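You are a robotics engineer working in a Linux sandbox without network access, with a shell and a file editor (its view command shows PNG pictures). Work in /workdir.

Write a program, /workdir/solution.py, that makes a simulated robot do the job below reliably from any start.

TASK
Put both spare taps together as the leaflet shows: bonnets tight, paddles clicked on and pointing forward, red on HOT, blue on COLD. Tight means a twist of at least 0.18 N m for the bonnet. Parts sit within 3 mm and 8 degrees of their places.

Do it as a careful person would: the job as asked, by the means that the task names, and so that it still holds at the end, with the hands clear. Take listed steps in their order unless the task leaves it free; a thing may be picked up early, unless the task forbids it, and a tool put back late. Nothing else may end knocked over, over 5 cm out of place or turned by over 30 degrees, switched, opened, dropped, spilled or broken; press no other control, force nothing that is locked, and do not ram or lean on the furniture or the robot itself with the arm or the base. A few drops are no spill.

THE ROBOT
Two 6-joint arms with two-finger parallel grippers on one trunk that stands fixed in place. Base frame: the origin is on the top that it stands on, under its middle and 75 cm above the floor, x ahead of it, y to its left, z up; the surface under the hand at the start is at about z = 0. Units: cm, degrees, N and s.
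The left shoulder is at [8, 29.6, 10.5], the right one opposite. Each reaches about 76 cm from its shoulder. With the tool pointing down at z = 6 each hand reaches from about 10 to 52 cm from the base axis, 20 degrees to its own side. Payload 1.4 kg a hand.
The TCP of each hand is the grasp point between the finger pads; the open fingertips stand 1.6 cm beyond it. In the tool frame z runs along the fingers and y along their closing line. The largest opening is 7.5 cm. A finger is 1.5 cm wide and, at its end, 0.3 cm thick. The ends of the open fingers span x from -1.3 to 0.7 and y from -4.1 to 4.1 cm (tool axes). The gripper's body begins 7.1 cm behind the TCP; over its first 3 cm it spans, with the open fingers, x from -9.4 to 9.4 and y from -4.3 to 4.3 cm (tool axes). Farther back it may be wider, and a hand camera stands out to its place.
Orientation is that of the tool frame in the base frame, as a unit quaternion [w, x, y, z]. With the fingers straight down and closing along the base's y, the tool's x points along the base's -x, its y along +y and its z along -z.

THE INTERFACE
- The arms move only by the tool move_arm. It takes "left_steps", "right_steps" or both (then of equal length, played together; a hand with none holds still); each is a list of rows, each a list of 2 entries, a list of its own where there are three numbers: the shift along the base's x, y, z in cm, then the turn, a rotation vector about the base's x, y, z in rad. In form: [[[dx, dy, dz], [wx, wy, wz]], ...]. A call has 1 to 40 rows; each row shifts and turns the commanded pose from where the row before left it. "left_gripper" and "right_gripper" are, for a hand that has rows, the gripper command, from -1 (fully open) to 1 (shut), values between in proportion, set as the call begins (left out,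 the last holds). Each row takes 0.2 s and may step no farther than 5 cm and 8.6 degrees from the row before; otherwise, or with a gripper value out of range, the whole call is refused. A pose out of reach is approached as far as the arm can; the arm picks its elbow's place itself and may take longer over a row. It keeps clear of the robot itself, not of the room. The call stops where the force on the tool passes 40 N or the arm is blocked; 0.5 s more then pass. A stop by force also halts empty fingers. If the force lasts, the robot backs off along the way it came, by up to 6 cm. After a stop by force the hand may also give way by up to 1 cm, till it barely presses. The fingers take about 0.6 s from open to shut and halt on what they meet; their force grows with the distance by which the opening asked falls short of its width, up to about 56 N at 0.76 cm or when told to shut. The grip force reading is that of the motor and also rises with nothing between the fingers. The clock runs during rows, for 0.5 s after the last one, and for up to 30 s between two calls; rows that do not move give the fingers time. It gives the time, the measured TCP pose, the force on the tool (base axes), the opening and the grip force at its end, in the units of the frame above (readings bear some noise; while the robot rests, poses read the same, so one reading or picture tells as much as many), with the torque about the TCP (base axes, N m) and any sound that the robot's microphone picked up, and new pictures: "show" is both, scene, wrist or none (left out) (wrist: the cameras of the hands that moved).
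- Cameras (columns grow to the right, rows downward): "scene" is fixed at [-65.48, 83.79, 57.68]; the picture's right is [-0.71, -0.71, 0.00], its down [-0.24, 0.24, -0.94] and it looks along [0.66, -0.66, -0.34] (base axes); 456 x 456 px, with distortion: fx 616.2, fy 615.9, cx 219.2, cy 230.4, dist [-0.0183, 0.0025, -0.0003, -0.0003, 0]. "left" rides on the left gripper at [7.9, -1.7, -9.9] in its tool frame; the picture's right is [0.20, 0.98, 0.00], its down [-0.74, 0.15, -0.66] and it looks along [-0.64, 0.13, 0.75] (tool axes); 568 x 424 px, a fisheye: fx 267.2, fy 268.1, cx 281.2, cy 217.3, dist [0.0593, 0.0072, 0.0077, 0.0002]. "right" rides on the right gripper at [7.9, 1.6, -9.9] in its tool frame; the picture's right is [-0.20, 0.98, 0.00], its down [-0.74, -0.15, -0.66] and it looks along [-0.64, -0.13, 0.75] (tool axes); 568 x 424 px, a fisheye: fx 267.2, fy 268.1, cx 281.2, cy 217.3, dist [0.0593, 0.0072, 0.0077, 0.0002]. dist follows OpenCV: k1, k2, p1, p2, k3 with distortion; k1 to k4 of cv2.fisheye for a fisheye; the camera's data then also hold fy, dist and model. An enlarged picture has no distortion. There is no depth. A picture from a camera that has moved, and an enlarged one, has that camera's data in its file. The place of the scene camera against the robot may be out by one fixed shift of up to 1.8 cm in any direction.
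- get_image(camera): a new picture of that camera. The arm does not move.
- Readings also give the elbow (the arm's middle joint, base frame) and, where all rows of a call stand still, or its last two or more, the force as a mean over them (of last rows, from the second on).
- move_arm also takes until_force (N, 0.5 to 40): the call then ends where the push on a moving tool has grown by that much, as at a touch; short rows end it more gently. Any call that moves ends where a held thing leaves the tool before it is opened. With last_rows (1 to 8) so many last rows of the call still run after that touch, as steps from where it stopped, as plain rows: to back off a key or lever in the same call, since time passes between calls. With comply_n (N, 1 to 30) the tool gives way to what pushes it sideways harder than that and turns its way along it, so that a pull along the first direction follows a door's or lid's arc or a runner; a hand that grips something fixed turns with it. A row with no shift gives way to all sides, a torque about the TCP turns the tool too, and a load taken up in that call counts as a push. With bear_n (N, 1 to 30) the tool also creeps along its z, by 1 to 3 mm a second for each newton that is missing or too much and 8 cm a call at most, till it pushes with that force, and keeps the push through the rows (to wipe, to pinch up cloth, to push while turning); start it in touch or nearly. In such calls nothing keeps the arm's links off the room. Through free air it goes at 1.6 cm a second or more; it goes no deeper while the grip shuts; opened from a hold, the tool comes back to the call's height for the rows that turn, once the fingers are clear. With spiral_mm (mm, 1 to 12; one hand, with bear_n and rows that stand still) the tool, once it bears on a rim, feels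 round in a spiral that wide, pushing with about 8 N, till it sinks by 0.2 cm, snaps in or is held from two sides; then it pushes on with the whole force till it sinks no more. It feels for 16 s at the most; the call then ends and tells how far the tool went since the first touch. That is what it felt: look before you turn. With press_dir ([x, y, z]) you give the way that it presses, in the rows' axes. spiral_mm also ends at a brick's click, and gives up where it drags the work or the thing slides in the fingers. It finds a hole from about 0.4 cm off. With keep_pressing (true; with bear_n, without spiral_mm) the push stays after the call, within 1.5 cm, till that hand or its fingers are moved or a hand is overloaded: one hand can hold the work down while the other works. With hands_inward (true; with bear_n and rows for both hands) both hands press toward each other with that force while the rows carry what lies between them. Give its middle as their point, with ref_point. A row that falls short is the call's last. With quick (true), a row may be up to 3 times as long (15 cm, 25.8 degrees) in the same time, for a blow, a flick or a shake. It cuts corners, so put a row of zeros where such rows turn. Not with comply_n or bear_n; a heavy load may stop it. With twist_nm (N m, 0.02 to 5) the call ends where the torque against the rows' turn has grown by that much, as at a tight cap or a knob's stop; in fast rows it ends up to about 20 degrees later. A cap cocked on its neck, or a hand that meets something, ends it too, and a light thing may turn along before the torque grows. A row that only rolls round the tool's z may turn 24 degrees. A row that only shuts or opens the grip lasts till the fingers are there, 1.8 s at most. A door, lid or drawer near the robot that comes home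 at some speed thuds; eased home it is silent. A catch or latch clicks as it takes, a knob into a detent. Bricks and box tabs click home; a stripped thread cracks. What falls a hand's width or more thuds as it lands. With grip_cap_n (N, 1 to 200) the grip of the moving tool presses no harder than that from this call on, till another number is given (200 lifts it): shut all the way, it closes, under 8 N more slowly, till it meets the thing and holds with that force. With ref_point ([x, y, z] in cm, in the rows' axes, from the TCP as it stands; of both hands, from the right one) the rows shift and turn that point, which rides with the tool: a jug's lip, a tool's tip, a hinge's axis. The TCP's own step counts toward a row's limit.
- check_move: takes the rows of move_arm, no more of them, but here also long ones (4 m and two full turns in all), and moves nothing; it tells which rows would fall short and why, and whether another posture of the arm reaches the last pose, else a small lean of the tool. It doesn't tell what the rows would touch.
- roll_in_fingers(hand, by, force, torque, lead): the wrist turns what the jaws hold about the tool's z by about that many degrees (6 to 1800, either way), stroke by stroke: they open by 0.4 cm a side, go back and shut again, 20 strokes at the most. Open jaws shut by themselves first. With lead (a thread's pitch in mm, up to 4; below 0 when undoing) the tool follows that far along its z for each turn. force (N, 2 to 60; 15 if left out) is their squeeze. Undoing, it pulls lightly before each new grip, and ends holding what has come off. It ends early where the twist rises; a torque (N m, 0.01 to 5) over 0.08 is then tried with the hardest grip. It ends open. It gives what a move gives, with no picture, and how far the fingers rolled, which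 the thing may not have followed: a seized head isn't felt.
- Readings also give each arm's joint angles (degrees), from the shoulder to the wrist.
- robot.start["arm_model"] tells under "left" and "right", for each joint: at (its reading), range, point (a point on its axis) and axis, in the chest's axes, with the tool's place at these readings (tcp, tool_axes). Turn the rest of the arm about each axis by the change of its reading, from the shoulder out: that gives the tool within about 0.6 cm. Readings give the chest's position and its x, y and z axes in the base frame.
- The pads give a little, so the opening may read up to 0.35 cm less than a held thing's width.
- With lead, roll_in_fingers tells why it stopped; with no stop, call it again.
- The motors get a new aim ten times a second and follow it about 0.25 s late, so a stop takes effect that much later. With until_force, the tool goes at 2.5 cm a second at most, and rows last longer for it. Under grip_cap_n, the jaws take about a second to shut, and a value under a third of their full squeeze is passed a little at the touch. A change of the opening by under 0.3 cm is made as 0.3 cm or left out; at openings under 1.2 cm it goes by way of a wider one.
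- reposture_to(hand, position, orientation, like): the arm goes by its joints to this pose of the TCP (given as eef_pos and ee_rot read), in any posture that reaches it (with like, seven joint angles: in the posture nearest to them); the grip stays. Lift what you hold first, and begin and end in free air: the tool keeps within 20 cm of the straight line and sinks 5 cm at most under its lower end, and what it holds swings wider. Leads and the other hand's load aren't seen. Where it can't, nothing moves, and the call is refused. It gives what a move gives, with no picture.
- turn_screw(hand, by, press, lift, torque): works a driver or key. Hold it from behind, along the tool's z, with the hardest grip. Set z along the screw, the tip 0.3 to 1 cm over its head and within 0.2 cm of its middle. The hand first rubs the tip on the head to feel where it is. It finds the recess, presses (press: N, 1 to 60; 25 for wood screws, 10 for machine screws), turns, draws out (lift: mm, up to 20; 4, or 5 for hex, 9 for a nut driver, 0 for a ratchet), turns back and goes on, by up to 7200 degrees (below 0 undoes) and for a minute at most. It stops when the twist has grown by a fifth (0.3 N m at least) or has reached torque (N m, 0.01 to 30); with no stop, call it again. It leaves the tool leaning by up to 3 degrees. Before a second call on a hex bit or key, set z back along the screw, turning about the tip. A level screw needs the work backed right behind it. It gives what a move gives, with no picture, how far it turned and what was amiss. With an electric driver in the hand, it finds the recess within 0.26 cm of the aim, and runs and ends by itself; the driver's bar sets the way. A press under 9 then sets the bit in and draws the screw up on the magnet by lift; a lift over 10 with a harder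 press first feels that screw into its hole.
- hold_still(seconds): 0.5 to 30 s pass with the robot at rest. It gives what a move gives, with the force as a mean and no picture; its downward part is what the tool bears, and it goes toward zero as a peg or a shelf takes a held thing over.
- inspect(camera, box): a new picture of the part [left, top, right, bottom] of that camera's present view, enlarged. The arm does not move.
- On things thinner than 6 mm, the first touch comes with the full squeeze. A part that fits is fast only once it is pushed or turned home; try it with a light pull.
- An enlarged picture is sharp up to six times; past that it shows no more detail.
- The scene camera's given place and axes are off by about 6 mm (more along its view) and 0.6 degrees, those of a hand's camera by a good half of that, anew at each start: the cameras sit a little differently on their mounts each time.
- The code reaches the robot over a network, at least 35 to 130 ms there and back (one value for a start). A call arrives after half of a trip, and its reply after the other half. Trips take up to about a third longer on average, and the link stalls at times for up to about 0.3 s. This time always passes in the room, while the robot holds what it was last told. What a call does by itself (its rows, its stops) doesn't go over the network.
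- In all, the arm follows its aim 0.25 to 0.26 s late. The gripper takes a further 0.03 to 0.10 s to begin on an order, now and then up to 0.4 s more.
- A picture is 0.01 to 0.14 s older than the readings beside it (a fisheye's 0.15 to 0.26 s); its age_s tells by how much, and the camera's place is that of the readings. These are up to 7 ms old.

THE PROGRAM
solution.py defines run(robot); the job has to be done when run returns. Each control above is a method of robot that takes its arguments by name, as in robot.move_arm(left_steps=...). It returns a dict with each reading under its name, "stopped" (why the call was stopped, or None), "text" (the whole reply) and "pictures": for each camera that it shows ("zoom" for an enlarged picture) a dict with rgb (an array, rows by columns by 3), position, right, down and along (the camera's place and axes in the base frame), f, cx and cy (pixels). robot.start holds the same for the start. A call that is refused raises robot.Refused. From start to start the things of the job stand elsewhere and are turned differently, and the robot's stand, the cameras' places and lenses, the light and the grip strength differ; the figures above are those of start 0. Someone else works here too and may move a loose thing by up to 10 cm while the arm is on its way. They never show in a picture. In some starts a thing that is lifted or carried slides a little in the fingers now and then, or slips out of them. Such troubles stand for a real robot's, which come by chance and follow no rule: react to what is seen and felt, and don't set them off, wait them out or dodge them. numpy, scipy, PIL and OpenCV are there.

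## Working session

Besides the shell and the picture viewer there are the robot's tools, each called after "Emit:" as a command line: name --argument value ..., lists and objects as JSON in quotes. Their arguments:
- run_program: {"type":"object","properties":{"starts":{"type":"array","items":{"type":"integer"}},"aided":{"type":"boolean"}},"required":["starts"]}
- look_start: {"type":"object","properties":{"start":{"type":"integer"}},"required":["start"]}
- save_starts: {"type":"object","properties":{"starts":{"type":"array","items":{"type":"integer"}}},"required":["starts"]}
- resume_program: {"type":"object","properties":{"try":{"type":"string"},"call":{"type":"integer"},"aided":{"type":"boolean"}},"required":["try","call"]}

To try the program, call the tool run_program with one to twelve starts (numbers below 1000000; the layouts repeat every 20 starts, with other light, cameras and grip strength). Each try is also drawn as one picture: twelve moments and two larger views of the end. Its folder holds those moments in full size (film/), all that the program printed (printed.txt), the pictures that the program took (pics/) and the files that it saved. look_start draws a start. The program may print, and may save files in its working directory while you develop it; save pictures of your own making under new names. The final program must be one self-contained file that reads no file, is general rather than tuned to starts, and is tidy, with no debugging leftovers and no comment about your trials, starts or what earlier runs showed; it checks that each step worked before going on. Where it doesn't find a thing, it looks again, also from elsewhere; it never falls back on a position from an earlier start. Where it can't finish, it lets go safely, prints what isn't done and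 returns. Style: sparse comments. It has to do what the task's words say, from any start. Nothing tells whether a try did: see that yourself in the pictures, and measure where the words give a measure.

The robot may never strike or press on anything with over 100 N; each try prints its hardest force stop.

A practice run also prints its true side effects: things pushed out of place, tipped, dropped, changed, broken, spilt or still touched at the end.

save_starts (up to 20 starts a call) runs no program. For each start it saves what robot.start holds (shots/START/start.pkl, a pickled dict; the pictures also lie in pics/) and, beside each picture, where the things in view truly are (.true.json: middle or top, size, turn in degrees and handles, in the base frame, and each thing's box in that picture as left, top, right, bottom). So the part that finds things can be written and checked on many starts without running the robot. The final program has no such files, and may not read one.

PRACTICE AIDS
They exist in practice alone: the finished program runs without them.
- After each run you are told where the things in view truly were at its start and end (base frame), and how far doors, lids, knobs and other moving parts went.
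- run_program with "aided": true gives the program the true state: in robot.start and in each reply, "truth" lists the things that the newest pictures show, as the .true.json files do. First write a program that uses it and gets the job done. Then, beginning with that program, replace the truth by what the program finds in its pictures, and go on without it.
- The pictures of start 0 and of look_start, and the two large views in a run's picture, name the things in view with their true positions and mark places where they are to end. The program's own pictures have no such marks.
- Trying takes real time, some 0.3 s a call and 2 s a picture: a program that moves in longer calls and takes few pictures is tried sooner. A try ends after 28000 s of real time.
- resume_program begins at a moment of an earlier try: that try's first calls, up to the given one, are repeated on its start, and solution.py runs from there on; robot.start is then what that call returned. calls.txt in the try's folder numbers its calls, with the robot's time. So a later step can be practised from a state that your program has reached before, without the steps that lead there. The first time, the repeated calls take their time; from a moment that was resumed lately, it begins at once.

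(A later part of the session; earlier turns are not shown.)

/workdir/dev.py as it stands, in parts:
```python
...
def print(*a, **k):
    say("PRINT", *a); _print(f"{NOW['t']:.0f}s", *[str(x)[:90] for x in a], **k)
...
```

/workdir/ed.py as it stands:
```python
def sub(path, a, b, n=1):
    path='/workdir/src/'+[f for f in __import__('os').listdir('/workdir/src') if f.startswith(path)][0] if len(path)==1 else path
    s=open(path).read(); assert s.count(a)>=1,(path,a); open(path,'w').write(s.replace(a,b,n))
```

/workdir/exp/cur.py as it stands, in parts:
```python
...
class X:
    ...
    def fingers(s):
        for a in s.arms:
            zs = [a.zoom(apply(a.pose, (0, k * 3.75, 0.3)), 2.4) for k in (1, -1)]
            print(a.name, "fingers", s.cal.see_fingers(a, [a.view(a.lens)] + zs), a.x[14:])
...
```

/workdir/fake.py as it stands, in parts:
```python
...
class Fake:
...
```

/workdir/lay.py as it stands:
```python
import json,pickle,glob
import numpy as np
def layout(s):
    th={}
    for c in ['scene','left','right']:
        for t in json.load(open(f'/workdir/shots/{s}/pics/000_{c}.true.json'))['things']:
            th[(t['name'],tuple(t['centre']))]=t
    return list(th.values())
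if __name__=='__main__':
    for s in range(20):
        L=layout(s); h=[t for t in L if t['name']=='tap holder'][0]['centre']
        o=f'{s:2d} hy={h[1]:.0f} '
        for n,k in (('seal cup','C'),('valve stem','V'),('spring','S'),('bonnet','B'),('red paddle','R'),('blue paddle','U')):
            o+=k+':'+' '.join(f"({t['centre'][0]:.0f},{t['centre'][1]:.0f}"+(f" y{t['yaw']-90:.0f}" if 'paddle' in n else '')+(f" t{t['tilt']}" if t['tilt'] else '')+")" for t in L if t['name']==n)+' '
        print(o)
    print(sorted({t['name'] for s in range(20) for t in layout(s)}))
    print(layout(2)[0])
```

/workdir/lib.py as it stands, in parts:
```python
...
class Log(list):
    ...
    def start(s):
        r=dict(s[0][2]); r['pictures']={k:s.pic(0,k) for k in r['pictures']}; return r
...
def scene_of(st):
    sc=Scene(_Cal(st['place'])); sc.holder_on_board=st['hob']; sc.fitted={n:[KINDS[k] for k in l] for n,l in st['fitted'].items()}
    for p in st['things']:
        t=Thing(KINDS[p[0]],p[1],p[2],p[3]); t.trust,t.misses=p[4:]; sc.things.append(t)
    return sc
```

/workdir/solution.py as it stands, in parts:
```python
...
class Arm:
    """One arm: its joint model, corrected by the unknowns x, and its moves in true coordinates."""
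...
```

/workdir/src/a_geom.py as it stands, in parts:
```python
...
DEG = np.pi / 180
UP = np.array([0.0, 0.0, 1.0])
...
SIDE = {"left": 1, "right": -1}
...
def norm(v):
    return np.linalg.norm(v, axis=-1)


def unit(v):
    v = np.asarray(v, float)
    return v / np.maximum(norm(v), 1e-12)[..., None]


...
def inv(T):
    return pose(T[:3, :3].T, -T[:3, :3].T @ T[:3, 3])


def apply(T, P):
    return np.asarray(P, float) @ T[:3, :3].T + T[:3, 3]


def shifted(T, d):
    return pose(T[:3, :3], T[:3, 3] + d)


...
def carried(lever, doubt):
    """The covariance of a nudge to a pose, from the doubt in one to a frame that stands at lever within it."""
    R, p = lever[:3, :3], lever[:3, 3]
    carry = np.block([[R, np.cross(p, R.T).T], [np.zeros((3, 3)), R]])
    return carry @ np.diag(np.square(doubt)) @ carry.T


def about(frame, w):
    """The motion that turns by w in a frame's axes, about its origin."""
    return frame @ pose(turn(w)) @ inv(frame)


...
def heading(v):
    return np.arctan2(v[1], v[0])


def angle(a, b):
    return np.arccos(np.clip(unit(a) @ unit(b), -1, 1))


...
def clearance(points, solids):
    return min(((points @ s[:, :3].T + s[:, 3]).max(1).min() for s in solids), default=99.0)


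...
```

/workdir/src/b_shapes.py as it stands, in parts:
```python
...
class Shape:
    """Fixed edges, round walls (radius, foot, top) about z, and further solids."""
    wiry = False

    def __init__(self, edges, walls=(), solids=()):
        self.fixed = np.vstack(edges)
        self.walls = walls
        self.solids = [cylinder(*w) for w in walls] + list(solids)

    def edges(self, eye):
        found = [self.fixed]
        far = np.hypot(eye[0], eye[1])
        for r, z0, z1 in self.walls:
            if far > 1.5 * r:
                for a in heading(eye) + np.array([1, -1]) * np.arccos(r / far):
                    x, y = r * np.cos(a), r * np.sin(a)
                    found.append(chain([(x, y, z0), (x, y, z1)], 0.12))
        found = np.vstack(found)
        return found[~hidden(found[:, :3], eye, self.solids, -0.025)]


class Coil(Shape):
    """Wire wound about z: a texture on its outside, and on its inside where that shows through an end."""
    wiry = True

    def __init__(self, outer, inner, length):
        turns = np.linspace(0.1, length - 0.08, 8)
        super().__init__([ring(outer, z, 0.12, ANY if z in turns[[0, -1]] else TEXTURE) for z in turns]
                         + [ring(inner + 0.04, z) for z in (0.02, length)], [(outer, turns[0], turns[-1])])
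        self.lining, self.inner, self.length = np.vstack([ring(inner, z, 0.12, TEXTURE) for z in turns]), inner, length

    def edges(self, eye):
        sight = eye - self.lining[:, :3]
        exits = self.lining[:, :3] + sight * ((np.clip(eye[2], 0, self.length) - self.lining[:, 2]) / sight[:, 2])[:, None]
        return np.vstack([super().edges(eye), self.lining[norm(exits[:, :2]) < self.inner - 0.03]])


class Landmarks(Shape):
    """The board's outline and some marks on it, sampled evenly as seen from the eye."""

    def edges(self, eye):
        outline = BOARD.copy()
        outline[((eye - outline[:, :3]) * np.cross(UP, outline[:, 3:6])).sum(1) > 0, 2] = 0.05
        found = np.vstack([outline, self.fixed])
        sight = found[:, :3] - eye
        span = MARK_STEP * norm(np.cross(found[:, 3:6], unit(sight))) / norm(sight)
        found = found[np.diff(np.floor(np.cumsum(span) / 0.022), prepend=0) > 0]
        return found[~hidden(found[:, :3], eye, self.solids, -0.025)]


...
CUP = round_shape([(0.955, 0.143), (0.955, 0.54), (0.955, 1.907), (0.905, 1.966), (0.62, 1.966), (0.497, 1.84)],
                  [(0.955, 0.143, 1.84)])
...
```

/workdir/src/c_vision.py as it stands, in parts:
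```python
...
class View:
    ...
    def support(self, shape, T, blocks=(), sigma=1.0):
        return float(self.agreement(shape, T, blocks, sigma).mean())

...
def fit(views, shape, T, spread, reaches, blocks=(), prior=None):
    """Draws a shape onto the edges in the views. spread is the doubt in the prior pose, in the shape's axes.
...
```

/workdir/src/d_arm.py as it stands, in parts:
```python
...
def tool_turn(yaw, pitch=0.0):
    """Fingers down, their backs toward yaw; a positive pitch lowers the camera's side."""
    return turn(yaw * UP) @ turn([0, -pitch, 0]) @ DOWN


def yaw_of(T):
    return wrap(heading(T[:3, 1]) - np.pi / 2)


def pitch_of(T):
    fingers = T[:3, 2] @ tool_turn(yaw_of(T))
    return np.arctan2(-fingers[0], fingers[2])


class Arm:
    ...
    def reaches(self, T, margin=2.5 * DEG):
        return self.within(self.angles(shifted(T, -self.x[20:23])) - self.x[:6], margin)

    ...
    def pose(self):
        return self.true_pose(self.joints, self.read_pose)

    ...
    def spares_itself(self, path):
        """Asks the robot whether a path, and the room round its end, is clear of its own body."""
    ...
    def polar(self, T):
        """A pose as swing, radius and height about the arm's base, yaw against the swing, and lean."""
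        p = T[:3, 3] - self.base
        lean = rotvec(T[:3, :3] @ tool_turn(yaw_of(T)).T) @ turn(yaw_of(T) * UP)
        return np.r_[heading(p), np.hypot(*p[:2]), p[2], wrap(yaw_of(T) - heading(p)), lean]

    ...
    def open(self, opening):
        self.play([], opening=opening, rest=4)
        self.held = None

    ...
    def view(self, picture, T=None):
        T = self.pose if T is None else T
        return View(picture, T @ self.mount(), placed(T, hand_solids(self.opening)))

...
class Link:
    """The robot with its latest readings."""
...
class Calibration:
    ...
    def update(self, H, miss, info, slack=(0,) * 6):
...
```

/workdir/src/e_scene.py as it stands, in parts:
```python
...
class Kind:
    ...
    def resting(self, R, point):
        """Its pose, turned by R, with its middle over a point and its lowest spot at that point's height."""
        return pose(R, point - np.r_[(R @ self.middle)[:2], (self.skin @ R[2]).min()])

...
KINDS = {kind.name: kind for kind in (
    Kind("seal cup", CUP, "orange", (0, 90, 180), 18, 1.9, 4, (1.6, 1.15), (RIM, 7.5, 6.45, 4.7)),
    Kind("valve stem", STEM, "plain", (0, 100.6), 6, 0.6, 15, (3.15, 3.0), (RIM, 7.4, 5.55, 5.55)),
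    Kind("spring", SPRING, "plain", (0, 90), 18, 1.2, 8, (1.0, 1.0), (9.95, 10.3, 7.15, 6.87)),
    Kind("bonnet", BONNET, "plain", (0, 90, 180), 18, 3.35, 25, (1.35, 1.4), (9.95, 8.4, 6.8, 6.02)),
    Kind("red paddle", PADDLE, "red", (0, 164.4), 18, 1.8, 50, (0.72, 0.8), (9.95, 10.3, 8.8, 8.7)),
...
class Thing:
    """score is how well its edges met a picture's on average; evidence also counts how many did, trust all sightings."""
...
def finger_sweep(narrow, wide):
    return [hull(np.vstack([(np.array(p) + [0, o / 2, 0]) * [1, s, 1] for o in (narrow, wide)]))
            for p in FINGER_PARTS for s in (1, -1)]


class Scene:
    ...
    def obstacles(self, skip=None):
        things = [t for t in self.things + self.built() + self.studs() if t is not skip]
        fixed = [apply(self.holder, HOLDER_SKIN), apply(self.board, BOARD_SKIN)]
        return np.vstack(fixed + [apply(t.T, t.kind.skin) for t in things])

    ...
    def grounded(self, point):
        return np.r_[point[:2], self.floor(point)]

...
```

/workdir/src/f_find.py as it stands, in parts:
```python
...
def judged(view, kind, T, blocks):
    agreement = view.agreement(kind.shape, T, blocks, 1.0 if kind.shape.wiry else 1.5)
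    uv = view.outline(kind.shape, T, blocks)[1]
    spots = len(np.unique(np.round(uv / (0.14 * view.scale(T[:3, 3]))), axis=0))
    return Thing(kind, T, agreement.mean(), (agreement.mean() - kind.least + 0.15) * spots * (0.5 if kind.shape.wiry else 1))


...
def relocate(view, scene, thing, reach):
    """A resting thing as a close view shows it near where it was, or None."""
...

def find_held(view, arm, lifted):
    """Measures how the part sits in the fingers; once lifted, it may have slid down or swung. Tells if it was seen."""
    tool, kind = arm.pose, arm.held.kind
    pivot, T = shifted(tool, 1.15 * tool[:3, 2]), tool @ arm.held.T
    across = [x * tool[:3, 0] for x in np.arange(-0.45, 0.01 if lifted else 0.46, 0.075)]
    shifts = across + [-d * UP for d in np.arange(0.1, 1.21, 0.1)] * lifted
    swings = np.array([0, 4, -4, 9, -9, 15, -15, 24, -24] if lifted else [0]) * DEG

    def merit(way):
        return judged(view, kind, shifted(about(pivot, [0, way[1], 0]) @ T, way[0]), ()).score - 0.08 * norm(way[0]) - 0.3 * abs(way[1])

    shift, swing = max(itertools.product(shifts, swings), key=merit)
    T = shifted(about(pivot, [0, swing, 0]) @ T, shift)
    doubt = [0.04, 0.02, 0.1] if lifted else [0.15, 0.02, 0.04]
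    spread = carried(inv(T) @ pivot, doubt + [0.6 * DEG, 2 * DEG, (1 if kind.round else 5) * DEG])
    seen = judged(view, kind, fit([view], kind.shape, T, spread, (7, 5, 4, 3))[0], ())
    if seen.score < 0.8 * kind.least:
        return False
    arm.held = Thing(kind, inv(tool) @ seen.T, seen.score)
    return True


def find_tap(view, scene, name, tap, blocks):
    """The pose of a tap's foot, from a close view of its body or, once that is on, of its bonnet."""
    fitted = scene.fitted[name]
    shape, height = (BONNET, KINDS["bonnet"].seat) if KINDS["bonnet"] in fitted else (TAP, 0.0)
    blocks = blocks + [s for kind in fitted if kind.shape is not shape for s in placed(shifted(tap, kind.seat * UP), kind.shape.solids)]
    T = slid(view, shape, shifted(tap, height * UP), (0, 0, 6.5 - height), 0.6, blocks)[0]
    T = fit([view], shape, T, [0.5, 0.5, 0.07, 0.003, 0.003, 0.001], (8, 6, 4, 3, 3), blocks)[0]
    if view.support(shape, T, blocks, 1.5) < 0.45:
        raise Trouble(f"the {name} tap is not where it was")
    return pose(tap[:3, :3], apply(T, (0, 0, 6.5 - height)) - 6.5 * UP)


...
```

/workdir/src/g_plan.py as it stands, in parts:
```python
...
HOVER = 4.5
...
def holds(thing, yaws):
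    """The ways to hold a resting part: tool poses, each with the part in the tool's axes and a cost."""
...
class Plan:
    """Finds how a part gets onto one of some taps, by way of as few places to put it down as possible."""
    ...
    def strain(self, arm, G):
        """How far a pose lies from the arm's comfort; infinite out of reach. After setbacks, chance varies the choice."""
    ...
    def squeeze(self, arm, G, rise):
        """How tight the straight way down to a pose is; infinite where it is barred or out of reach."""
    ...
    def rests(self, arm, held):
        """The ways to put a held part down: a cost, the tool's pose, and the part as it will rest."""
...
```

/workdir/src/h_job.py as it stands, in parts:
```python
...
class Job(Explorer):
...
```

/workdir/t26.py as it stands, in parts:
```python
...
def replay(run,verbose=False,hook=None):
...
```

```bash
cd /workdir && python3 - <<'E'
from ed import sub
s=open('src/f_find.py').read()
a=s.index('def find_held'); b=s.index('def find_tap')
s=s[:a]+'''def find_held(view, arm, lifted):
    """Measures how the part sits in the fingers. Tells whether it was seen.

    Closing on it may have moved it on the level; once lifted, it may have slid down or swung.
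    """
    tool, kind = arm.pose, arm.held.kind
    shape = Squeezed(CUP, (arm.opening + 0.05) / kind.width) if kind.shape is CUP else kind.shape
    pivot, before = pose(tool_turn(yaw_of(tool)), apply(tool, (0, 0, 1.15))), tool @ arm.held.T
    shifts = np.outer(np.arange(-0.3, 1.21, 0.075), -UP) if lifted else np.outer(np.arange(-0.45, 0.46, 0.075), pivot[:3, 0])
    swings = np.array([0, 4, -4, 9, -9, 15, -15, 24, -24] if lifted else [0]) * DEG

    def score(T):
        return view.support(shape, T, sigma=shape.blur)

    def merit(way):
        return score(shifted(about(pivot, [0, way[1], 0]) @ before, way[0])) - 0.08 * norm(way[0]) - 0.3 * abs(way[1])

    shift, swing = max(itertools.product(shifts, swings), key=merit)
    T = shifted(about(pivot, [0, swing, 0]) @ before, shift)
    doubt = [0.015, 0.02, 0.1] if lifted else [0.15, 0.02, 0.015]
    tilt = np.array([0.5, 0.3 if shape.wiry else 2 if lifted else 0.7, 1 if kind.round else 5]) * DEG
    T = fit([view], shape, T, carried(inv(T) @ pivot, [*doubt, *tilt]), (7, 5, 4, 3))[0]
    if lifted and score(T) < score(before) + 0.05:
        T = before
    arm.held.score = score(T)
    if arm.held.score < 0.8 * kind.least:
        return False
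    arm.held.T = inv(tool) @ T
    return True


'''+s[b:]
s=s.replace('1.0 if kind.shape.wiry else 1.5)','kind.shape.blur)')
open('src/f_find.py','w').write(s)
sub('b','''    wiry = False
''','''    wiry, blur = False, 1.5
''')
sub('b','''    wiry = True
''','''    wiry, blur = True, 1.0
''')
sub('b','''class Landmarks(Shape):''','''class Squeezed(Shape):
    """A soft shape, narrowed along its y."""

    def __init__(self, shape, share):
        self.shape, self.scale = shape, np.array([1, min(share, 1), 1])

    def edges(self, eye):
        found = self.shape.edges(eye / self.scale)
        return np.c_[found[:, :3] * self.scale, unit(found[:, 3:6] * self.scale), found[:, 6]]


class Landmarks(Shape):''')
E
cat > t28.py <<'E'
from t26 import *
import types
E={}; ims=[]
for run in sys.argv[2:]:
    L,out=replay(run); last=None; held=None
    for i,v,B,board,truth,bx in out:
        m=v.meta; d=dict(m['drawn'])
        if not m['held']:
            if bx[2]-bx[0]<150 and len(m['drawn'])==1 and m['drawn'][0][0]!='tap' and m['drawn'][0][1][2,3]<3:
                k,T=m['drawn'][0]; old=scene_of(m['state']); sc=scene_of(dict(m['state'],place=np.r_[board[:2,3],heading(board[:3,0])],things=[]))
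                T0=board@inv(old.board)@T; th=Thing(KINDS[k],KINDS[k].resting(T0[:3,:3],sc.grounded(apply(T0,KINDS[k].middle))))
                last=relocate(v,sc,th,.5) or th; held=None
            continue
        k=m['held'][0]
        if k not in d or len([1 for n,_ in m['drawn'] if n!='tap'])>1 or bx[2]-bx[0]>215 or norm((inv(m['tool'])@d[k])[:3,3])>6: continue
        lifted=held is not None
        if not lifted:
            H=m['held'][1].copy(); p=apply(inv(v.tool),last.middle)-apply(H,KINDS[k].middle); held=Thing(KINDS[k],shifted(H,p*[1,0,1]))
        arm=types.SimpleNamespace(pose=v.tool,held=held,opening=m['opening']); b=held.T.copy()
        ok=find_held(v,arm,lifted); mid=held.middle
        c=min((x for x in truth if x['name']==k),key=lambda x:norm(np.array(x['centre'])-apply(B@v.tool,mid)),default=None)
        if c is None: continue
        t=apply(inv(B@v.tool),c['centre']); ch=not np.allclose(b,held.T)
        if ch or not ok or sys.argv[1]=='v':
            print(i,k[:6],m['arm'][0],ok,'z %.0f p %.0f'%(v.tool[2,3],pitch_of(v.tool)/DEG),'sc %.2f'%held.score,'moved',(mid-apply(b,KINDS[k].middle))*10,'| est-true',(mid-t)*10,'tilt %.0f'%(angle((v.tool@held.T)[:3,2],UP)/DEG),c['tilt'])
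        E.setdefault(k,[]).append((mid-t)*10)
for k,e in E.items(): print(k,len(e),np.mean(e,0),np.std(e,0))
E
timeout 500 python3 t28.py q 017_start103 017_start117
```

```text
58 seal c r True z 3 p 0 sc 0.74 moved [-0.2 -0.3 -0.1] | est-true [-1.   0.5 -0. ] tilt 1 0
76 seal c r True z 3 p 0 sc 0.80 moved [-0.3 -0.1  0.1] | est-true [-1.5 -0.3  0.6] tilt 0 0
105 seal c r True z 3 p 0 sc 0.73 moved [-0.3 -0.3 -0. ] | est-true [-0.3 -0.9 -0.1] tilt 2 3
334 seal c r True z 4 p -0 sc 0.78 moved [-0.6 -0.1  0.1] | est-true [-1.   0.2 -0.7] tilt 1 0
365 valve  r True z 5 p -0 sc 0.78 moved [-0.3 -0.1 -0. ] | est-true [-1.1  1.1 -0.9] tilt 0 0
370 valve  r True z 13 p -0 sc 0.75 moved [-0.  -0.1  0.3] | est-true [-0.4  0.1 -0.3] tilt 1 0
404 valve  l True z 4 p 47 sc 0.56 moved [-1.   0.2  0.8] | est-true [-2.2 -0.1  0.8] tilt 1 0
426 valve  r True z 5 p 0 sc 0.77 moved [ 0.3 -0.1  0. ] | est-true [ 0.1 -1.4 -1.5] tilt 1 1
441 valve  r True z 12 p -1 sc 0.77 moved [-0.1 -0.1  0.4] | est-true [-0.8 -0.2 -1.6] tilt 0 1
455 spring r True z 2 p 15 sc 0.74 moved [-0.1 -0.   0. ] | est-true [-1.2  1.7  0.4] tilt 0 0
465 spring r True z 12 p 10 sc 0.78 moved [-0.1 -0.1  0.1] | est-true [-0.4 -0.1  0.9] tilt 1 5
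485 spring l True z 2 p 15 sc 0.63 moved [-1.9  0.1  0.5] | est-true [-1.4 -1.   1.4] tilt 1 0
61 seal c r True z 3 p 0 sc 0.77 moved [-1.2 -0.3 -0.2] | est-true [-2.5 -0.2  0.2] tilt 1 1
88 seal c r True z 3 p 0 sc 0.63 moved [-0.7 -0.3 -0.2] | est-true [-2.3 -0.4 -0.6] tilt 1 0
106 seal c r True z 3 p -0 sc 0.73 moved [-0.6 -0.2 -0.1] | est-true [-0.9  1.1  0.4] tilt 0 1
144 valve  r True z 5 p -0 sc 0.76 moved [-0.2 -0.1 -0. ] | est-true [-0.7  1.6 -0.7] tilt 0 0
149 valve  r True z 13 p -0 sc 0.67 moved [-0.1 -0.   0.4] | est-true [-1.2  0.6 -0.5] tilt 1 0
155 valve  r True z 12 p -1 sc 0.77 moved [-0.5  0.  -0.9] | est-true [-0.3  1.6 -1.4] tilt 3 2
264 valve  l True z 4 p 0 sc 0.61 moved [ 0.7 -0.  -0. ] | est-true [ 0.6 -1.  -1.4] tilt 0 0
269 valve  l True z 12 p 1 sc 0.67 moved [-0.1  0.1 -1.9] | est-true [1.4 0.7 2.1] tilt 2 1
340 spring r True z 3 p 0 sc 0.61 moved [-1.6 -0.   0. ] | est-true [-1.1 -0.2  0.1] tilt 0 0
368 spring l True z 3 p 15 sc 0.72 moved [-1.5  0.2  0.4] | est-true [-1.6  0.6  0.4] tilt 0 0
398 bonnet r True z 3 p -0 sc 0.80 moved [-0.7 -0.2 -0.4] | est-true [-1.1 -0.  -0.2] tilt 0 0
413 bonnet r True z 3 p 0 sc 0.87 moved [-1.6 -0.2 -0.4] | est-true [-1.3 -0.8  0.5] tilt 0 0
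seal cup 24 [-1.3  0.5  0. ] [0.6 0.8 0.4]
valve stem 33 [ 0.   0.6 -0.7] [1.1 0.9 1. ]
spring 24 [-1.1  0.6  0.9] [0.5 1.  0.6]
bonnet 5 [-1.   0.   0.2] [0.4 0.6 0.4]
```

```bash
cd /workdir && grep -l -i "snap" runs/*/printed.txt runs/*/trace.txt 2>/dev/null; grep -n -i -B12 -A14 "snap" runs/015_start24/printed.txt | cut -c1-190 | head -70
```

```text
runs/015_start24/printed.txt
30-[([26.2, -2.9, 9.8], -90.0, 1)]
31-down right t 329.1 [28.823 -2.607 10.528] lean [-1.067  0.578] F [0.3, -0.4, 0.6] M [0.0, 0.04, 0.03] open 1.68 42.0 None
32-      part at [28.658 -2.608  8.869]
33-[([26.2, -2.9, 9.6], -90.0, 1)]
34-down right t 330.2 [28.811 -2.639 10.437] lean [-1.063  0.693] F [1.5, 0.5, 7.1] M [-0.12, 0.0, 0.01] open 1.68 42.1 None
35-      part at [28.647 -2.636  8.778]
36-[([26.2, -2.9, 9.6], -91.0, 1)]
37-down right t 331.4 [28.776 -2.624 10.369] lean [-1.173  1.163] F [2.1, 0.4, 11.3] M [-0.1, 0.03, 0.01] open 1.68 42.3 None
38-      part at [28.608 -2.607  8.71 ]
39-[([26.2, -2.9, 9.6], -91.0, 1)]
40-down right t 332.6 [28.757 -2.621 10.233] lean [-1.289  1.052] F [1.5, 0.5, 13.1] M [-0.2, 0.0, -0.02] open 1.68 42.2 None
41-      part at [28.586 -2.607  8.575]
42:       heard: snap
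43-[([26.2, -3.0, 9.5], -91.0, 1)]
44-up right t 333.8 [28.783 -2.632 10.299] lean [-1.289  1.169] F [1.9, 0.9, 7.0] M [-0.29, 0.04, -0.02] open 1.68 42.4 None
45-      part at [28.611 -2.614  8.641]
46-[([26.2, -3.0, 9.5], -91.0, 1)] [([28.3, -3.0, 7.7], -120.0, 0)]
47-up right t 335.0 [28.777 -2.612 10.341] lean [-1.29   1.052] F [-2.2, -0.9, -0.4] M [-0.01, 0.02, -0.04] open 1.68 42.1 None
48-      part at [28.606 -2.598  8.683]
49-[([26.2, -3.0, 9.5], -91.0, 1)] [([28.3, -3.0, 7.7], -120.0, 0)]
50-up right t 336.2 [28.76  -2.652 10.428] lean [-1.174  0.93 ] F [-1.2, -0.6, -6.6] M [-0.21, 0.12, -0.04] open 1.68 42.5 None
51-      part at [28.592 -2.642  8.769]
52-[([26.2, -3.0, 9.5], -91.0, 0)] [([28.3, -3.0, 7.7], -120.0, 0)]
53-up right t 337.4 [28.815 -2.625 10.479] lean [-1.297  0.352] F [-2.1, -1.7, -11.9] M [0.11, 0.08, -0.09] open 1.68 42.2 None
54-      part at [28.643 -2.631  8.82 ]
55-[([26.3, -2.9, 9.5], -91.0, 0)] [([28.3, -3.0, 7.7], -120.0, 0)]
56-real 178 cpu 3 calls 53
```

```bash
cd /workdir && grep -n "PRINT\|stop/heard" runs/017_start103/trace.txt | cut -c1-140 | head -60; echo;  grep -n "PRINT\|stop/heard" runs/017_start117/trace.txt | cut -c1-140 | head -50; cat fake.py t19.py
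```

```text
48:[58 c58 78s] PRINT the seal cup does not sit in the fingers as it should; trying again
54:[65 c65 88s]   stop/heard: stopped in row 3 (right hand): the force on the tool changed by as muc None
75:[91 c91 116s]   stop/heard: stopped in row 2 (right hand): the force on the tool changed by as muc None
76:[92 c92 117s]   stop/heard: stopped in row 1 (right hand): the force on the tool changed by as muc None
90:[107 c107 137s]   stop/heard: stopped in row 10 (right hand): the held thing left the tool; the comm None
91:[107 c107 137s] PRINT stopped in row 10 (right hand): the held thing left the tool; trying again
164:[189 c189 248s] PRINT no seal cup is to be seen; trying again
246:[262 c262 359s] PRINT no seal cup is to be seen; trying again
390:[405 c405 557s] PRINT the left arm finds no clear way; trying again
396:[412 c412 575s]   stop/heard: stopped in row 3 (left hand): the force on the tool changed by as much None
397:[413 c413 576s]   stop/heard: stopped in row 1 (left hand): the force on the tool changed by as much None
416:[442 c442 616s]   stop/heard: stopped in row 2 (right hand): the force on the tool changed by as muc None
421:[445 c445 619s] PRINT the right arm finds no clear way; trying again
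424:[445 c445 619s] PRINT the right arm finds no clear way; trying again
427:[445 c445 619s] PRINT the right arm finds no clear way; trying again
470:[506 c506 704s]   stop/heard: stopped in row 2 (left hand): the force on the tool changed by as much None
471:[507 c507 705s]   stop/heard: stopped in row 1 (left hand): the force on the tool changed by as much None
473:[507 c507 705s] PRINT the spring did not go onto the HOT tap; trying again
485:[524 c524 723s]   stop/heard: stopped in row 2 (left hand): the force on the tool changed by as much None
486:[525 c525 724s]   stop/heard: stopped in row 1 (left hand): the force on the tool changed by as much None
488:[525 c525 724s] PRINT the spring did not go onto the HOT tap; trying again
498:[540 c540 739s]   stop/heard: stopped in row 2 (left hand): the force on the tool changed by as much None
499:[541 c541 740s]   stop/heard: stopped in row 1 (left hand): the force on the tool changed by as much None
501:[541 c541 740s] PRINT the spring did not go onto the HOT tap; trying again
504:[543 c543 743s] PRINT the left arm finds no clear way; trying again
507:[544 c544 745s] PRINT the left arm finds no clear way; trying again
510:[545 c545 746s] PRINT the left arm finds no clear way; trying again
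513:[546 c546 748s] PRINT the left arm finds no clear way; trying again
516:[547 c547 750s] PRINT the left arm finds no clear way; trying again
519:[548 c548 752s] PRINT the left arm finds no clear way; trying again
522:[549 c549 753s] PRINT the left arm finds no clear way; trying again
540:[550 c550 755s] PRINT real 1664 cpu 218 calls 550

56:[76 c76 94s]   stop/heard: stopped in row 2 (right hand): the force on the tool changed by as muc None
69:[88 c88 108s] PRINT the seal cup does not sit in the fingers as it should; trying again
75:[95 c95 118s]   stop/heard: stopped in row 3 (right hand): the force on the tool changed by as muc None
116:[161 c161 176s]   stop/heard: stopped in row 2 (right hand): the force on the tool changed by as muc None
117:[162 c162 177s]   stop/heard: stopped in row 1 (right hand): the force on the tool changed by as muc None
119:[162 c162 177s] PRINT the valve stem did not go onto the COLD tap; trying again
129:[175 c175 190s]   stop/heard: stopped in row 2 (right hand): the force on the tool changed by as muc None
130:[176 c176 192s]   stop/heard: stopped in row 1 (right hand): the force on the tool changed by as muc None
132:[176 c176 192s] PRINT the valve stem did not go onto the COLD tap; trying again
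142:[190 c190 206s]   stop/heard: stopped in row 2 (right hand): the force on the tool changed by as muc None
152:[216 c216 222s] PRINT the valve stem is not where it was; trying again
171:[241 c241 241s] PRINT the valve stem is not where it was; trying again
208:[295 c295 299s]   stop/heard: stopped in row 2 (left hand): the force on the tool changed by as much None
209:[296 c296 300s]   stop/heard: stopped in row 1 (left hand): the force on the tool changed by as much None
211:[296 c296 300s] PRINT the valve stem did not go onto the HOT tap; trying again
225:[324 c324 327s]   stop/heard: stopped in row 2 (left hand): the force on the tool changed by as much None
264:[383 c383 401s]   stop/heard: stopped in row 2 (left hand): the force on the tool changed by as much None
278:[400 c400 427s]   stop/heard: stopped in row 10 (right hand): the held thing left the tool; the comm None
279:[400 c400 427s] PRINT stopped in row 10 (right hand): the held thing left the tool; trying again
282:[403 c403 432s] PRINT the right arm finds no clear way; trying again
301:[427 c427 463s]   stop/heard: stopped in row 2 (right hand): the force on the tool changed by as muc None
320:[479 c479 595s]   stop/heard: stopped in row 18 (right hand): the torque grew by the amount asked; t None
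323:[486 c486 607s]   stop/heard: stopped in row 8 (right hand): the torque grew by the amount asked; th None
324:[487 c487 608s]   stop/heard: stopped in row 4 (right hand): the torque grew by the amount asked; th None
326:[489 c489 611s] PRINT no way found to get the part onto a tap; trying again
328:[489 c489 611s] PRINT no way found to get the part onto a tap; trying again
330:[489 c489 611s] PRINT no way found to get the part onto a tap; trying again
332:[489 c489 611s] PRINT no way found to get the part onto a tap; trying again
334:[489 c489 611s] PRINT no way found to get the part onto a tap; trying again
336:[489 c489 611s] PRINT no way found to get the part onto a tap; trying again
338:[489 c489 611s] PRINT no way found to get the part onto a tap; trying again
340:[489 c489 611s] PRINT no way found to get the part onto a tap; trying again
342:[489 c489 611s] PRINT no way found to get the part onto a tap; trying again
344:[489 c489 611s] PRINT no way found to get the part onto a tap; trying again
362:[489 c489 611s] PRINT real 1441 cpu 105 calls 489
from lib import *
from lay import layout
np.set_printoptions(precision=2,suppress=True,linewidth=200)
class Fake:
    class Refused(Exception): pass
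    def __init__(s,n):
        s.start=pickle.load(open(f'/workdir/shots/{n}/start.pkl','rb')); s.state={k:v for k,v in s.start.items()}; s.t=0
        lk=Link(s); s.m={h:Arm(lk,h) for h in SIDE}; s.lk=lk
        for a in s.m.values(): a.x[:]=0
        s.checks=0
    def move_arm(s,**k):
        for h,a in s.m.items():
            if h+'_steps' in k:
                T=a.read_pose
                for d,w in k[h+'_steps']:
                    assert norm(d)<=5 and norm(w)<=8.6*DEG
                    T=pose(turn(w)@T[:3,:3],T[:3,3]+d); s.t+=.2
                q=a.solve(T)
                j=np.zeros(7); j[JOINTS]=q/DEG
                s.lk.last.update({h+'_joint angles':j,h+'_eef_pos':T[:3,3],h+'_ee_rot':np.roll(Rotation.from_matrix(T[:3,:3]).as_quat(),1)})
                if h+'_gripper' in k: s.lk.last[h+'_opening']=(1-k[h+'_gripper'])*3.75
        s.t+=.6; s.lk.last['time_s']=round(s.t,1)
        return dict(s.lk.last,stopped=None,text='')
    def check_move(s,**k):
        s.checks+=1
        for h,a in s.m.items():
            if h+'_steps' in k:
                T=a.read_pose; assert len(k[h+'_steps'])<=40
                for d,w in k[h+'_steps']:
                    T=pose(turn(w)@T[:3,:3],T[:3,3]+d)
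                    c=apply(T,(7.9,-1.6*a.side,-9.95))-a.base; w=apply(T,(-4.4,0,-16.6))-a.base; u=unit(w*[1,1,0])
                    if c@u<9.2 and abs(np.cross(u,c)[2])<5.5 and c[2]<22 or np.hypot(*c[:2])<6.5: return dict(text="body")
        return dict(text='every row is in reach')
    def inspect(s,camera,box): return dict(s.lk.last,pictures={'zoom':s.start['pictures'][camera]})
    def get_image(s,camera): return dict(s.lk.last,pictures={camera:s.start['pictures'][camera]})
from fake import *
import sys,time
def setup(n):
    j=Job(Fake(n)); L=layout(n); h=[t for t in L if t['name']=='tap holder'][0]['centre']
    j.calibration.place=np.r_[h[:2],0]
    for a in j.arms: a.x[:]=0
    for t in L:
        if t['name'] in KINDS:
            K=KINDS[t['name']]; c=np.array(t['centre'],float)
            R=turn((t['yaw']-90)*DEG*UP) if not K.round else np.eye(3)
            if t['tilt']>45: R=turn([-np.pi/2,0,0])
            T=pose(R,c-R@([2.05,0,.8] if not K.round else [0,0,K.height/2]))
            if K.round and t['tilt']<45: T[2,3]=j.scene.floor(c)
            if not K.round: T[2,3]=max(j.scene.floor(T[:3,3]),T[2,3])
            if not any(o.kind is K and norm(o.T[:3,3]-T[:3,3])<.5 for o in j.scene.things): j.scene.things.append(Thing(K,T))
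    return j
def show(s): 
    c=s.arm.polar(s.G); return f"{s.arm.name[0].upper()}(r{c[1]:.0f} ro{c[3]/DEG:.0f} p{pitch_of(s.G)/DEG:.0f})"
if __name__=='__main__':
  for n in map(int,sys.argv[1:]):
    j=setup(n); sc=j.scene; o=f'{n}: '; t00=time.time(); worst=0
    for K in KINDS.values():
        for _ in range(2 if K.round else 1):
            taps=[t for t in TAPS if K not in sc.fitted[t] and (K.round or (t=='HOT')==('red' in K.name))]
            t0=time.time(); th=[t for t in sc.things if t.kind is K]; best=None
            if not th: continue
            for relays in range(3):
                for t in th:
                    P=Plan(sc,j.arms,K,taps,t); s=P.pickup(None,t,relays)
                    if s and (not best or s.cost<best[0].cost): best=(s,t,P,relays)
                if best and best[0].cost<4.5+4*relays: break
            worst=max(worst,time.time()-t0)
            if not best: o+=f'{K.name} FAIL; '; sc.things.remove(th[0]); sc.fitted[taps[0]].append(K); continue
            s,t,P,relays=best; o+=K.name[:2]+f' {s.cost:.1f} '
            while True:
                nx=P.onward(s.arm,s.held,relays); o+=show(s)+'>'+(show(nx) if relays or abs(pitch_of(nx.G))>.1 else '')
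                if not relays: break
                T=nx.G@s.held.T; lean=K.leans[np.abs(K.leans-angle(T[:3,2],UP)).argmin()]
                if lean==0: T=K.resting(align(T[:3,2],UP)@T[:3,:3],sc.grounded(apply(T,K.middle)))
                relays-=1; s=P.pickup(None,Thing(K,T),relays)
                if not s: o+='LOST'; nx=nx._replace(tap=taps[0]); break
            o+=nx.tap[0]+'; '; sc.things.remove(t); sc.fitted[nx.tap].append(K)
    print(o,f'[{time.time()-t00:.0f}s worst {worst:.0f} checks {j.link.robot.checks}]',flush=True)
```

```bash
cd /workdir && cat >> fake.py <<'E'
def job_at(run,upto,L=None):
    L=L or Log(run); f=Fake(0); f.start=L.start(); f.lk=Link(f); f.m={h:Arm(f.lk,h) for h in SIDE}
    job=Job(f); arms={a.name:a for a in job.arms}
    for i,(n,k,r) in enumerate(L[:upto+1]):
        if n in('note','refused','check_move','start'): continue
        for lk in (job.link,f.lk): lk.last.update({a:b for a,b in r.items() if a not in('pictures','view')})
        m=r.get('view')
        if m:
            a=arms[m['arm']]; a.x[:len(m['x'])]=m['x']; a.held=m['held'] and Thing(KINDS[m['held'][0]],m['held'][1])
            if m['state']: st=m['state']
    for a in f.m.values(): a.x[:]=0
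    sc=scene_of(st); job.calibration.place=st['place']; job.scene.things=sc.things; job.scene.fitted=sc.fitted; job.scene.holder_on_board=st['hob']
    return job
E
sed -n '384,394p;417,431p;500,506p' runs/017_start103/trace.txt | cut -c1-170; sed -n '279,286p;325,327p' runs/017_start117/trace.txt | cut -c1-170
```

```text
[398 c398 545s]  choose left cost 5.4 G [39.18 24.17  4.36] yaw 5 pitch 46  valve stem [39.75 24.22  2.37] lean 0 yaw 0 sc 0.68
[401 c401 550s]   relocate 401 valve stem [39.81 24.38  2.37] lean 0 yaw 0 sc 0.56 [0.62 1.54 0.01]
[402 c402 552s]   lower left 0.01 z 4.38 F [-0.2, 0.4, 0.3]
[403 c403 555s]   close 0.53 9.90 F [0.3, 1.0, -0.2]
[404 c404 555s]   held 404 True 0.55 open 0.53 mid [1.06 0.01 1.76] moved [-0.35  0.07 -0.06] [-0.02 -0.06  0.15]
[405 c405 557s]  put_down left cost 2.5 G [18.27  0.78  4.69] yaw -60 pitch 46 
[405 c405 557s] PRINT the left arm finds no clear way; trying again
[405 c405 557s]  recover
[407 c407 560s]  put_down left cost 3.0 G [18.27  0.78  4.69] yaw -60 pitch 46 
[409 c409 566s]   board 409 left True 0.66 224 moved mm/deg [1.16 0.42 1.53] [-0.17  0.47  0.11]
[410 c410 566s]   sight 410 spring 0.30
[442 c442 616s]   lower left 0.09 z 9.77 F [0.3, -0.1, 3.5]
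[445 c445 619s]   on_tap 445 None
[445 c445 619s] ==== insist fit ['spring', ['HOT', 'COLD']]
[445 c445 619s]  choose right cost 2.3 G [ 31.1  -27.07   2.61] yaw 67 pitch -0  spring [ 31.1  -27.07   1.18] lean 0 yaw 0 sc 0.79
[445 c445 619s] PRINT the right arm finds no clear way; trying again
[445 c445 619s]  recover
[445 c445 619s]  choose right cost 2.6 G [ 31.1  -27.07   2.61] yaw 67 pitch -0  spring [ 31.1  -27.07   1.18] lean 0 yaw 0 sc 0.79
[445 c445 619s] PRINT the right arm finds no clear way; trying again
[445 c445 619s]  recover
[445 c445 619s]  choose right cost 2.7 G [ 31.1  -27.07   2.61] yaw 67 pitch -0  spring [ 31.1  -27.07   1.18] lean 0 yaw 0 sc 0.79
[445 c445 619s] PRINT the right arm finds no clear way; trying again
[445 c445 619s]  recover
[445 c445 619s]  choose right cost 3.6 G [ 30.94 -27.     2.61] yaw -23 pitch 15  spring [ 31.1  -27.07   1.18] lean 0 yaw 0 sc 0.79
[447 c447 631s]   board 447 right True 0.91 55 moved mm/deg [-0.76  0.18 -0.42] [-0.04 -0.07  0.01]
[448 c448 631s]   sight 448 spring 0.74; red paddle 0.69
[541 c541 740s]   lower left 2.59 z 11.91 F [0.3, 1.4, -0.2]
[541 c541 740s] PRINT the spring did not go onto the HOT tap; trying again
[541 c541 740s]  recover
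[543 c543 743s]  insert left cost 4.3 G [28.06 -2.52  9.45] yaw -41 pitch 8 HOT
[543 c543 743s] PRINT the left arm finds no clear way; trying again
[543 c543 743s]  recover
[544 c544 745s]  insert left cost 4.4 G [28.06 -2.52  9.45] yaw -41 pitch 8 HOT
[400 c400 427s] PRINT stopped in row 10 (right hand): the held thing left the tool; trying again
[400 c400 427s]  recover
[403 c403 432s]  choose right cost 2.3 G [29.85  6.83  3.05] yaw -3 pitch -0  bonnet [29.85  6.83  1.87] lean 0 yaw 0 sc 0.85
[403 c403 432s] PRINT the right arm finds no clear way; trying again
[403 c403 432s]  recover
[403 c403 432s]  choose right cost 2.8 G [29.85  6.83  3.05] yaw -33 pitch -0  bonnet [29.85  6.83  1.87] lean 0 yaw 0 sc 0.85
[405 c405 438s]   board 405 right True 0.89 258 moved mm/deg [-0.34 -0.23 -0.91] [-0.24 -0.27 -0.05]
[406 c406 438s]   sight 406 bonnet 0.94
[489 c489 611s] ==== insist fit ['bonnet', ['HOT']]
[489 c489 611s] PRINT no way found to get the part onto a tap; trying again
[489 c489 611s]  recover
```

```bash
cd /workdir && cat > t29.py <<'E'
from fake import *
def dbg(job,arm,goal,opening):
    sc=job.scene; start,points,fingers=arm.pose,sc.obstacles(),finger_sweep(0.0,round(opening,1))
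    load,hang=[],1.7
    if arm.held: load,hang=arm.held.solids,max(hang,apply(arm.held.T,arm.held.kind.skin)[:,2].max())
    ends=[sc.room(arm,T,points,fingers,load) for T in (start,goal)]; print('start',arm.polar(start)*[57,1,1,57,57,57,57],'goal',arm.polar(goal)*[57,1,1,57,57,57,57],'ends',np.array(ends),arm.reaches(start,DEG),arm.reaches(goal,DEG))
    for tuck,level in itertools.product((0,6,-5,12),(6.3,9,12.3)):
        path=job.router.lifted(arm,start,goal,level+hang,tuck)
        if not path: print(tuck,level,'unreachable'); continue
        needed=np.array([min(1.0,*(end-0.1+0.15*norm(T[:3,3]-E[:3,3]) for end,E in zip(ends,(start,goal)))) for T in path])
        room=np.array([sc.room(arm,T,points,fingers,load) for T in path]); i=(room-needed).argmin()
        print(tuck,level,'worst %d/%d'%(i,len(path)),path[i][:3,3],'room %.2f need %.2f'%(room[i],needed[i]),'spares',arm.spares_itself(path))
job=job_at('017_start103',405); a=job.arms[1]; a.held=Thing(KINDS['valve stem'],Log('017_start103')[404][2]['view']['held'][1]); job.scene.things=[t for t in job.scene.things if norm(t.middle-[39.8,24.3,2.4])>1]
dbg(job,a,pose(tool_turn(-60*DEG,46*DEG),[18.27,.78,4.69+4.5]),.53)
job=job_at('017_start103',445); a=job.arms[0]; dbg(job,a,pose(tool_turn(67*DEG),[31.1,-27.07,2.61+4.5]),2.5)
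job=job_at('017_start103',543); a=job.arms[1]; dbg(job,a,pose(tool_turn(-41*DEG,8*DEG),[28.06,-2.52,14.2]),1.15)
job=job_at('017_start117',403); a=job.arms[0]; a.held=None; dbg(job,a,pose(tool_turn(-3*DEG),[29.85,6.83,3.05+4.5]),4.65)
E
timeout 300 python3 t29.py
```

```text
start [ -9.63  33.65   8.45  15.08   0.   -45.13  -0.  ] goal [-66.86  31.7    9.19   7.17  -0.   -45.76  -0.  ] ends [0.48 2.  ] True True
0 6.3 worst 0/18 [39.16 24.35  9.91] room 0.48 need 0.60 spares True
0 9 worst 2/22 [39.16 24.35 12.61] room 0.48 need 1.00 spares True
0 12.3 worst 2/26 [39.16 24.35 12.93] room 0.48 need 1.00 spares True
6 6.3 worst 0/18 [39.16 24.35  9.91] room 0.48 need 0.60 spares True
6 9 worst 2/22 [39.16 24.35 12.61] room 0.48 need 1.00 spares True
6 12.3 worst 2/26 [39.16 24.35 12.93] room 0.48 need 1.00 spares True
-5 6.3 worst 5/18 [39.73 15.67  9.91] room -0.35 need 1.00 spares True
-5 9 worst 7/22 [39.73 15.67 12.61] room -0.35 need 1.00 spares True
-5 12.3 worst 9/26 [39.73 15.67 15.91] room -0.35 need 1.00 spares True
12 6.3 worst 0/18 [39.16 24.35  9.91] room 0.48 need 0.60 spares True
12 9 worst 2/22 [39.16 24.35 12.61] room 0.48 need 1.00 spares True
12 12.3 worst 2/26 [39.16 24.35 12.93] room 0.48 need 1.00 spares True
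start [50.69 35.46 12.23 14.92  0.27  0.35  0.  ] goal [ 6.6  25.28  7.11 60.06  0.    0.    0.  ] ends [0.74 0.68] True True
0 6.3 worst 8/16 [ 32.73 -18.04   9.13] room -0.86 need 1.00 spares True
0 9 worst 8/18 [ 32.73 -18.04  10.7 ] room -0.86 need 1.00 spares True
0 12.3 worst 9/21 [ 32.73 -18.04  14.  ] room -0.86 need 1.00 spares True
6 6.3 worst 5/16 [ 27.75 -12.97  10.74] room -0.62 need 1.00 spares True
6 9 worst 5/18 [ 27.75 -12.97  10.74] room -0.62 need 1.00 spares True
6 12.3 worst 15/21 [ 31.1  -27.07  14.  ] room 0.68 need 1.00 spares True
-5 6.3 worst 8/16 [ 37.07 -16.1    9.13] room -5.22 need 1.00 spares True
-5 9 worst 8/18 [ 37.07 -16.1   10.7 ] room -5.22 need 1.00 spares True
-5 12.3 worst 9/21 [ 37.07 -16.1   14.  ] room -5.22 need 1.00 spares True
12 6.3 worst 1/16 [28.16 -3.27 12.16] room 0.66 need 0.76 spares True
12 9 worst 14/18 [ 31.1  -27.07  10.7 ] room 0.68 need 1.00 spares True
12 12.3 worst 15/21 [ 31.1  -27.07  14.  ] room 0.68 need 1.00 spares True
start [-55.15  39.22  15.81  -0.33  -0.93  -7.9    0.06] goal [-55.56  39.31  14.2   14.77  -0.    -7.96  -0.  ] ends [2. 2.] False True
0 6.3 unreachable
0 9 unreachable
0 12.3 unreachable
6 6.3 unreachable
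6 9 unreachable
6 12.3 unreachable
-5 6.3 unreachable
-5 9 unreachable
-5 12.3 unreachable
12 6.3 unreachable
12 9 unreachable
12 12.3 unreachable
start [ 26.98  20.6   14.82 -41.63   0.55  -7.69  -0.04] goal [ 56.78  43.86   7.55 -59.77   0.     0.    -0.  ] ends [2.   0.76] True True
0 6.3 worst 11/18 [30.67 -0.47  9.24] room -0.08 need 1.00 spares True
0 9 worst 11/19 [30.67 -0.47 10.7 ] room -0.08 need 1.00 spares True
0 12.3 worst 11/19 [30.67 -0.47 14.  ] room -0.08 need 1.00 spares True
6 6.3 worst 11/18 [28.01 -3.65  9.24] room -0.84 need 1.00 spares True
6 9 worst 11/19 [28.01 -3.65 10.7 ] room -0.68 need 1.00 spares True
6 12.3 worst 16/19 [29.85  6.83  9.2 ] room 0.76 need 0.91 spares True
-5 6.3 worst 9/18 [33.79 -2.32 10.51] room -3.11 need 1.00 spares True
-5 9 worst 9/19 [33.79 -2.32 10.7 ] room -3.11 need 1.00 spares True
-5 12.3 worst 9/19 [33.79 -2.32 14.  ] room -3.11 need 1.00 spares True
12 6.3 worst 12/18 [26.9  -2.87  8.69] room -0.43 need 1.00 spares True
12 9 worst 12/19 [26.9  -2.87 10.7 ] room -0.08 need 1.00 spares True
12 12.3 worst 16/19 [29.85  6.83  9.2 ] room 0.76 need 0.91 spares True
```

```bash
cd /workdir && cat > t30.py <<'E'
from fake import *
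import time
job=job_at('017_start117',489); job.arms[0].held=None; job.scene.fitted['COLD']=list(KINDS.values())[:4]
K=KINDS['bonnet']; th=[t for t in job.scene.things if t.kind is K]
for t in job.scene.things: print(t.kind.name,t.middle,angle(t.T[:3,2],UP)/DEG,heading(t.T[:3,2])/DEG,t.score)
t=th[0]; P=Plan(job.scene,job.arms,K,['HOT'],t); print(len(P.spots))
for a in job.arms:
  for G,held,cost in holds(t,[]):
    own=clearance(apply(held.T,K.skin),finger_sweep(K.width+.05,K.gape))
    if P.strain(a,G)==np.inf: continue
    rs=list(P.rests(a,held)); ok=[(c,P.squeeze(a,g,HOVER),round(angle(r.T[:3,2],UP)/DEG)) for c,g,r in rs if c<np.inf][:200]
    print(a.name,'yaw %.0f pitch %.0f'%(yaw_of(G)/DEG,pitch_of(G)/DEG),'axis',held.T[:3,2],'strain %.1f own %.2f squeeze %.1f'%(P.strain(a,G),own,P.squeeze(a,G,HOVER)),len(rs),{l for c,s,l in ok},{l for c,s,l in ok if s<np.inf})
E
timeout 300 python3 t30.py
```

```text
red paddle [ 26.81 -30.99   1.33] 0.7099005595823678 -165.60661817817532 0.8217064254456343
spring [ 3.28 20.39  0.73] 0.00406270762090814 163.69427730141695 0.3549424929864296
spring [ 8.26 20.41  0.73] 0.0037347170538520524 94.59014216018886 0.2916750032122968
bonnet [ 6.81 21.09  1.69] 90.00033215032336 -89.9434198833279 0.8277769239180011
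blue paddle [25.55 18.4   1.27] 0.4282051653509915 -143.65582698413462 0.8195125753591004
22
right yaw 90 pitch 15 axis [ 0.97  0.   -0.26] strain 2.3 own 0.01 squeeze inf 264 {90} {90}
right yaw 90 pitch 30 axis [ 0.87  0.   -0.5 ] strain 2.3 own 0.01 squeeze inf 264 {90} {90}
right yaw 90 pitch 46 axis [ 0.69  0.   -0.72] strain 2.3 own 0.01 squeeze inf 528 {0, 90} {0, 90}
left yaw -90 pitch -0 axis [-1. -0.  0.] strain 1.4 own 0.02 squeeze inf 264 {90} {90}
left yaw -90 pitch 15 axis [-0.97 -0.    0.26] strain 1.5 own 0.02 squeeze inf 264 {90} {90}
left yaw -90 pitch -15 axis [-0.97 -0.   -0.26] strain 1.4 own 0.02 squeeze inf 264 {90} {90}
left yaw -90 pitch 30 axis [-0.87 -0.    0.5 ] strain 1.5 own 0.01 squeeze inf 264 {90} {90}
left yaw -90 pitch -31 axis [-0.86 -0.   -0.52] strain 1.3 own 0.01 squeeze inf 528 {0, 90} {0, 90}
left yaw 90 pitch -31 axis [0.86 0.   0.52] strain 6.9 own 0.01 squeeze inf 792 {90, 180} {90, 180}
```

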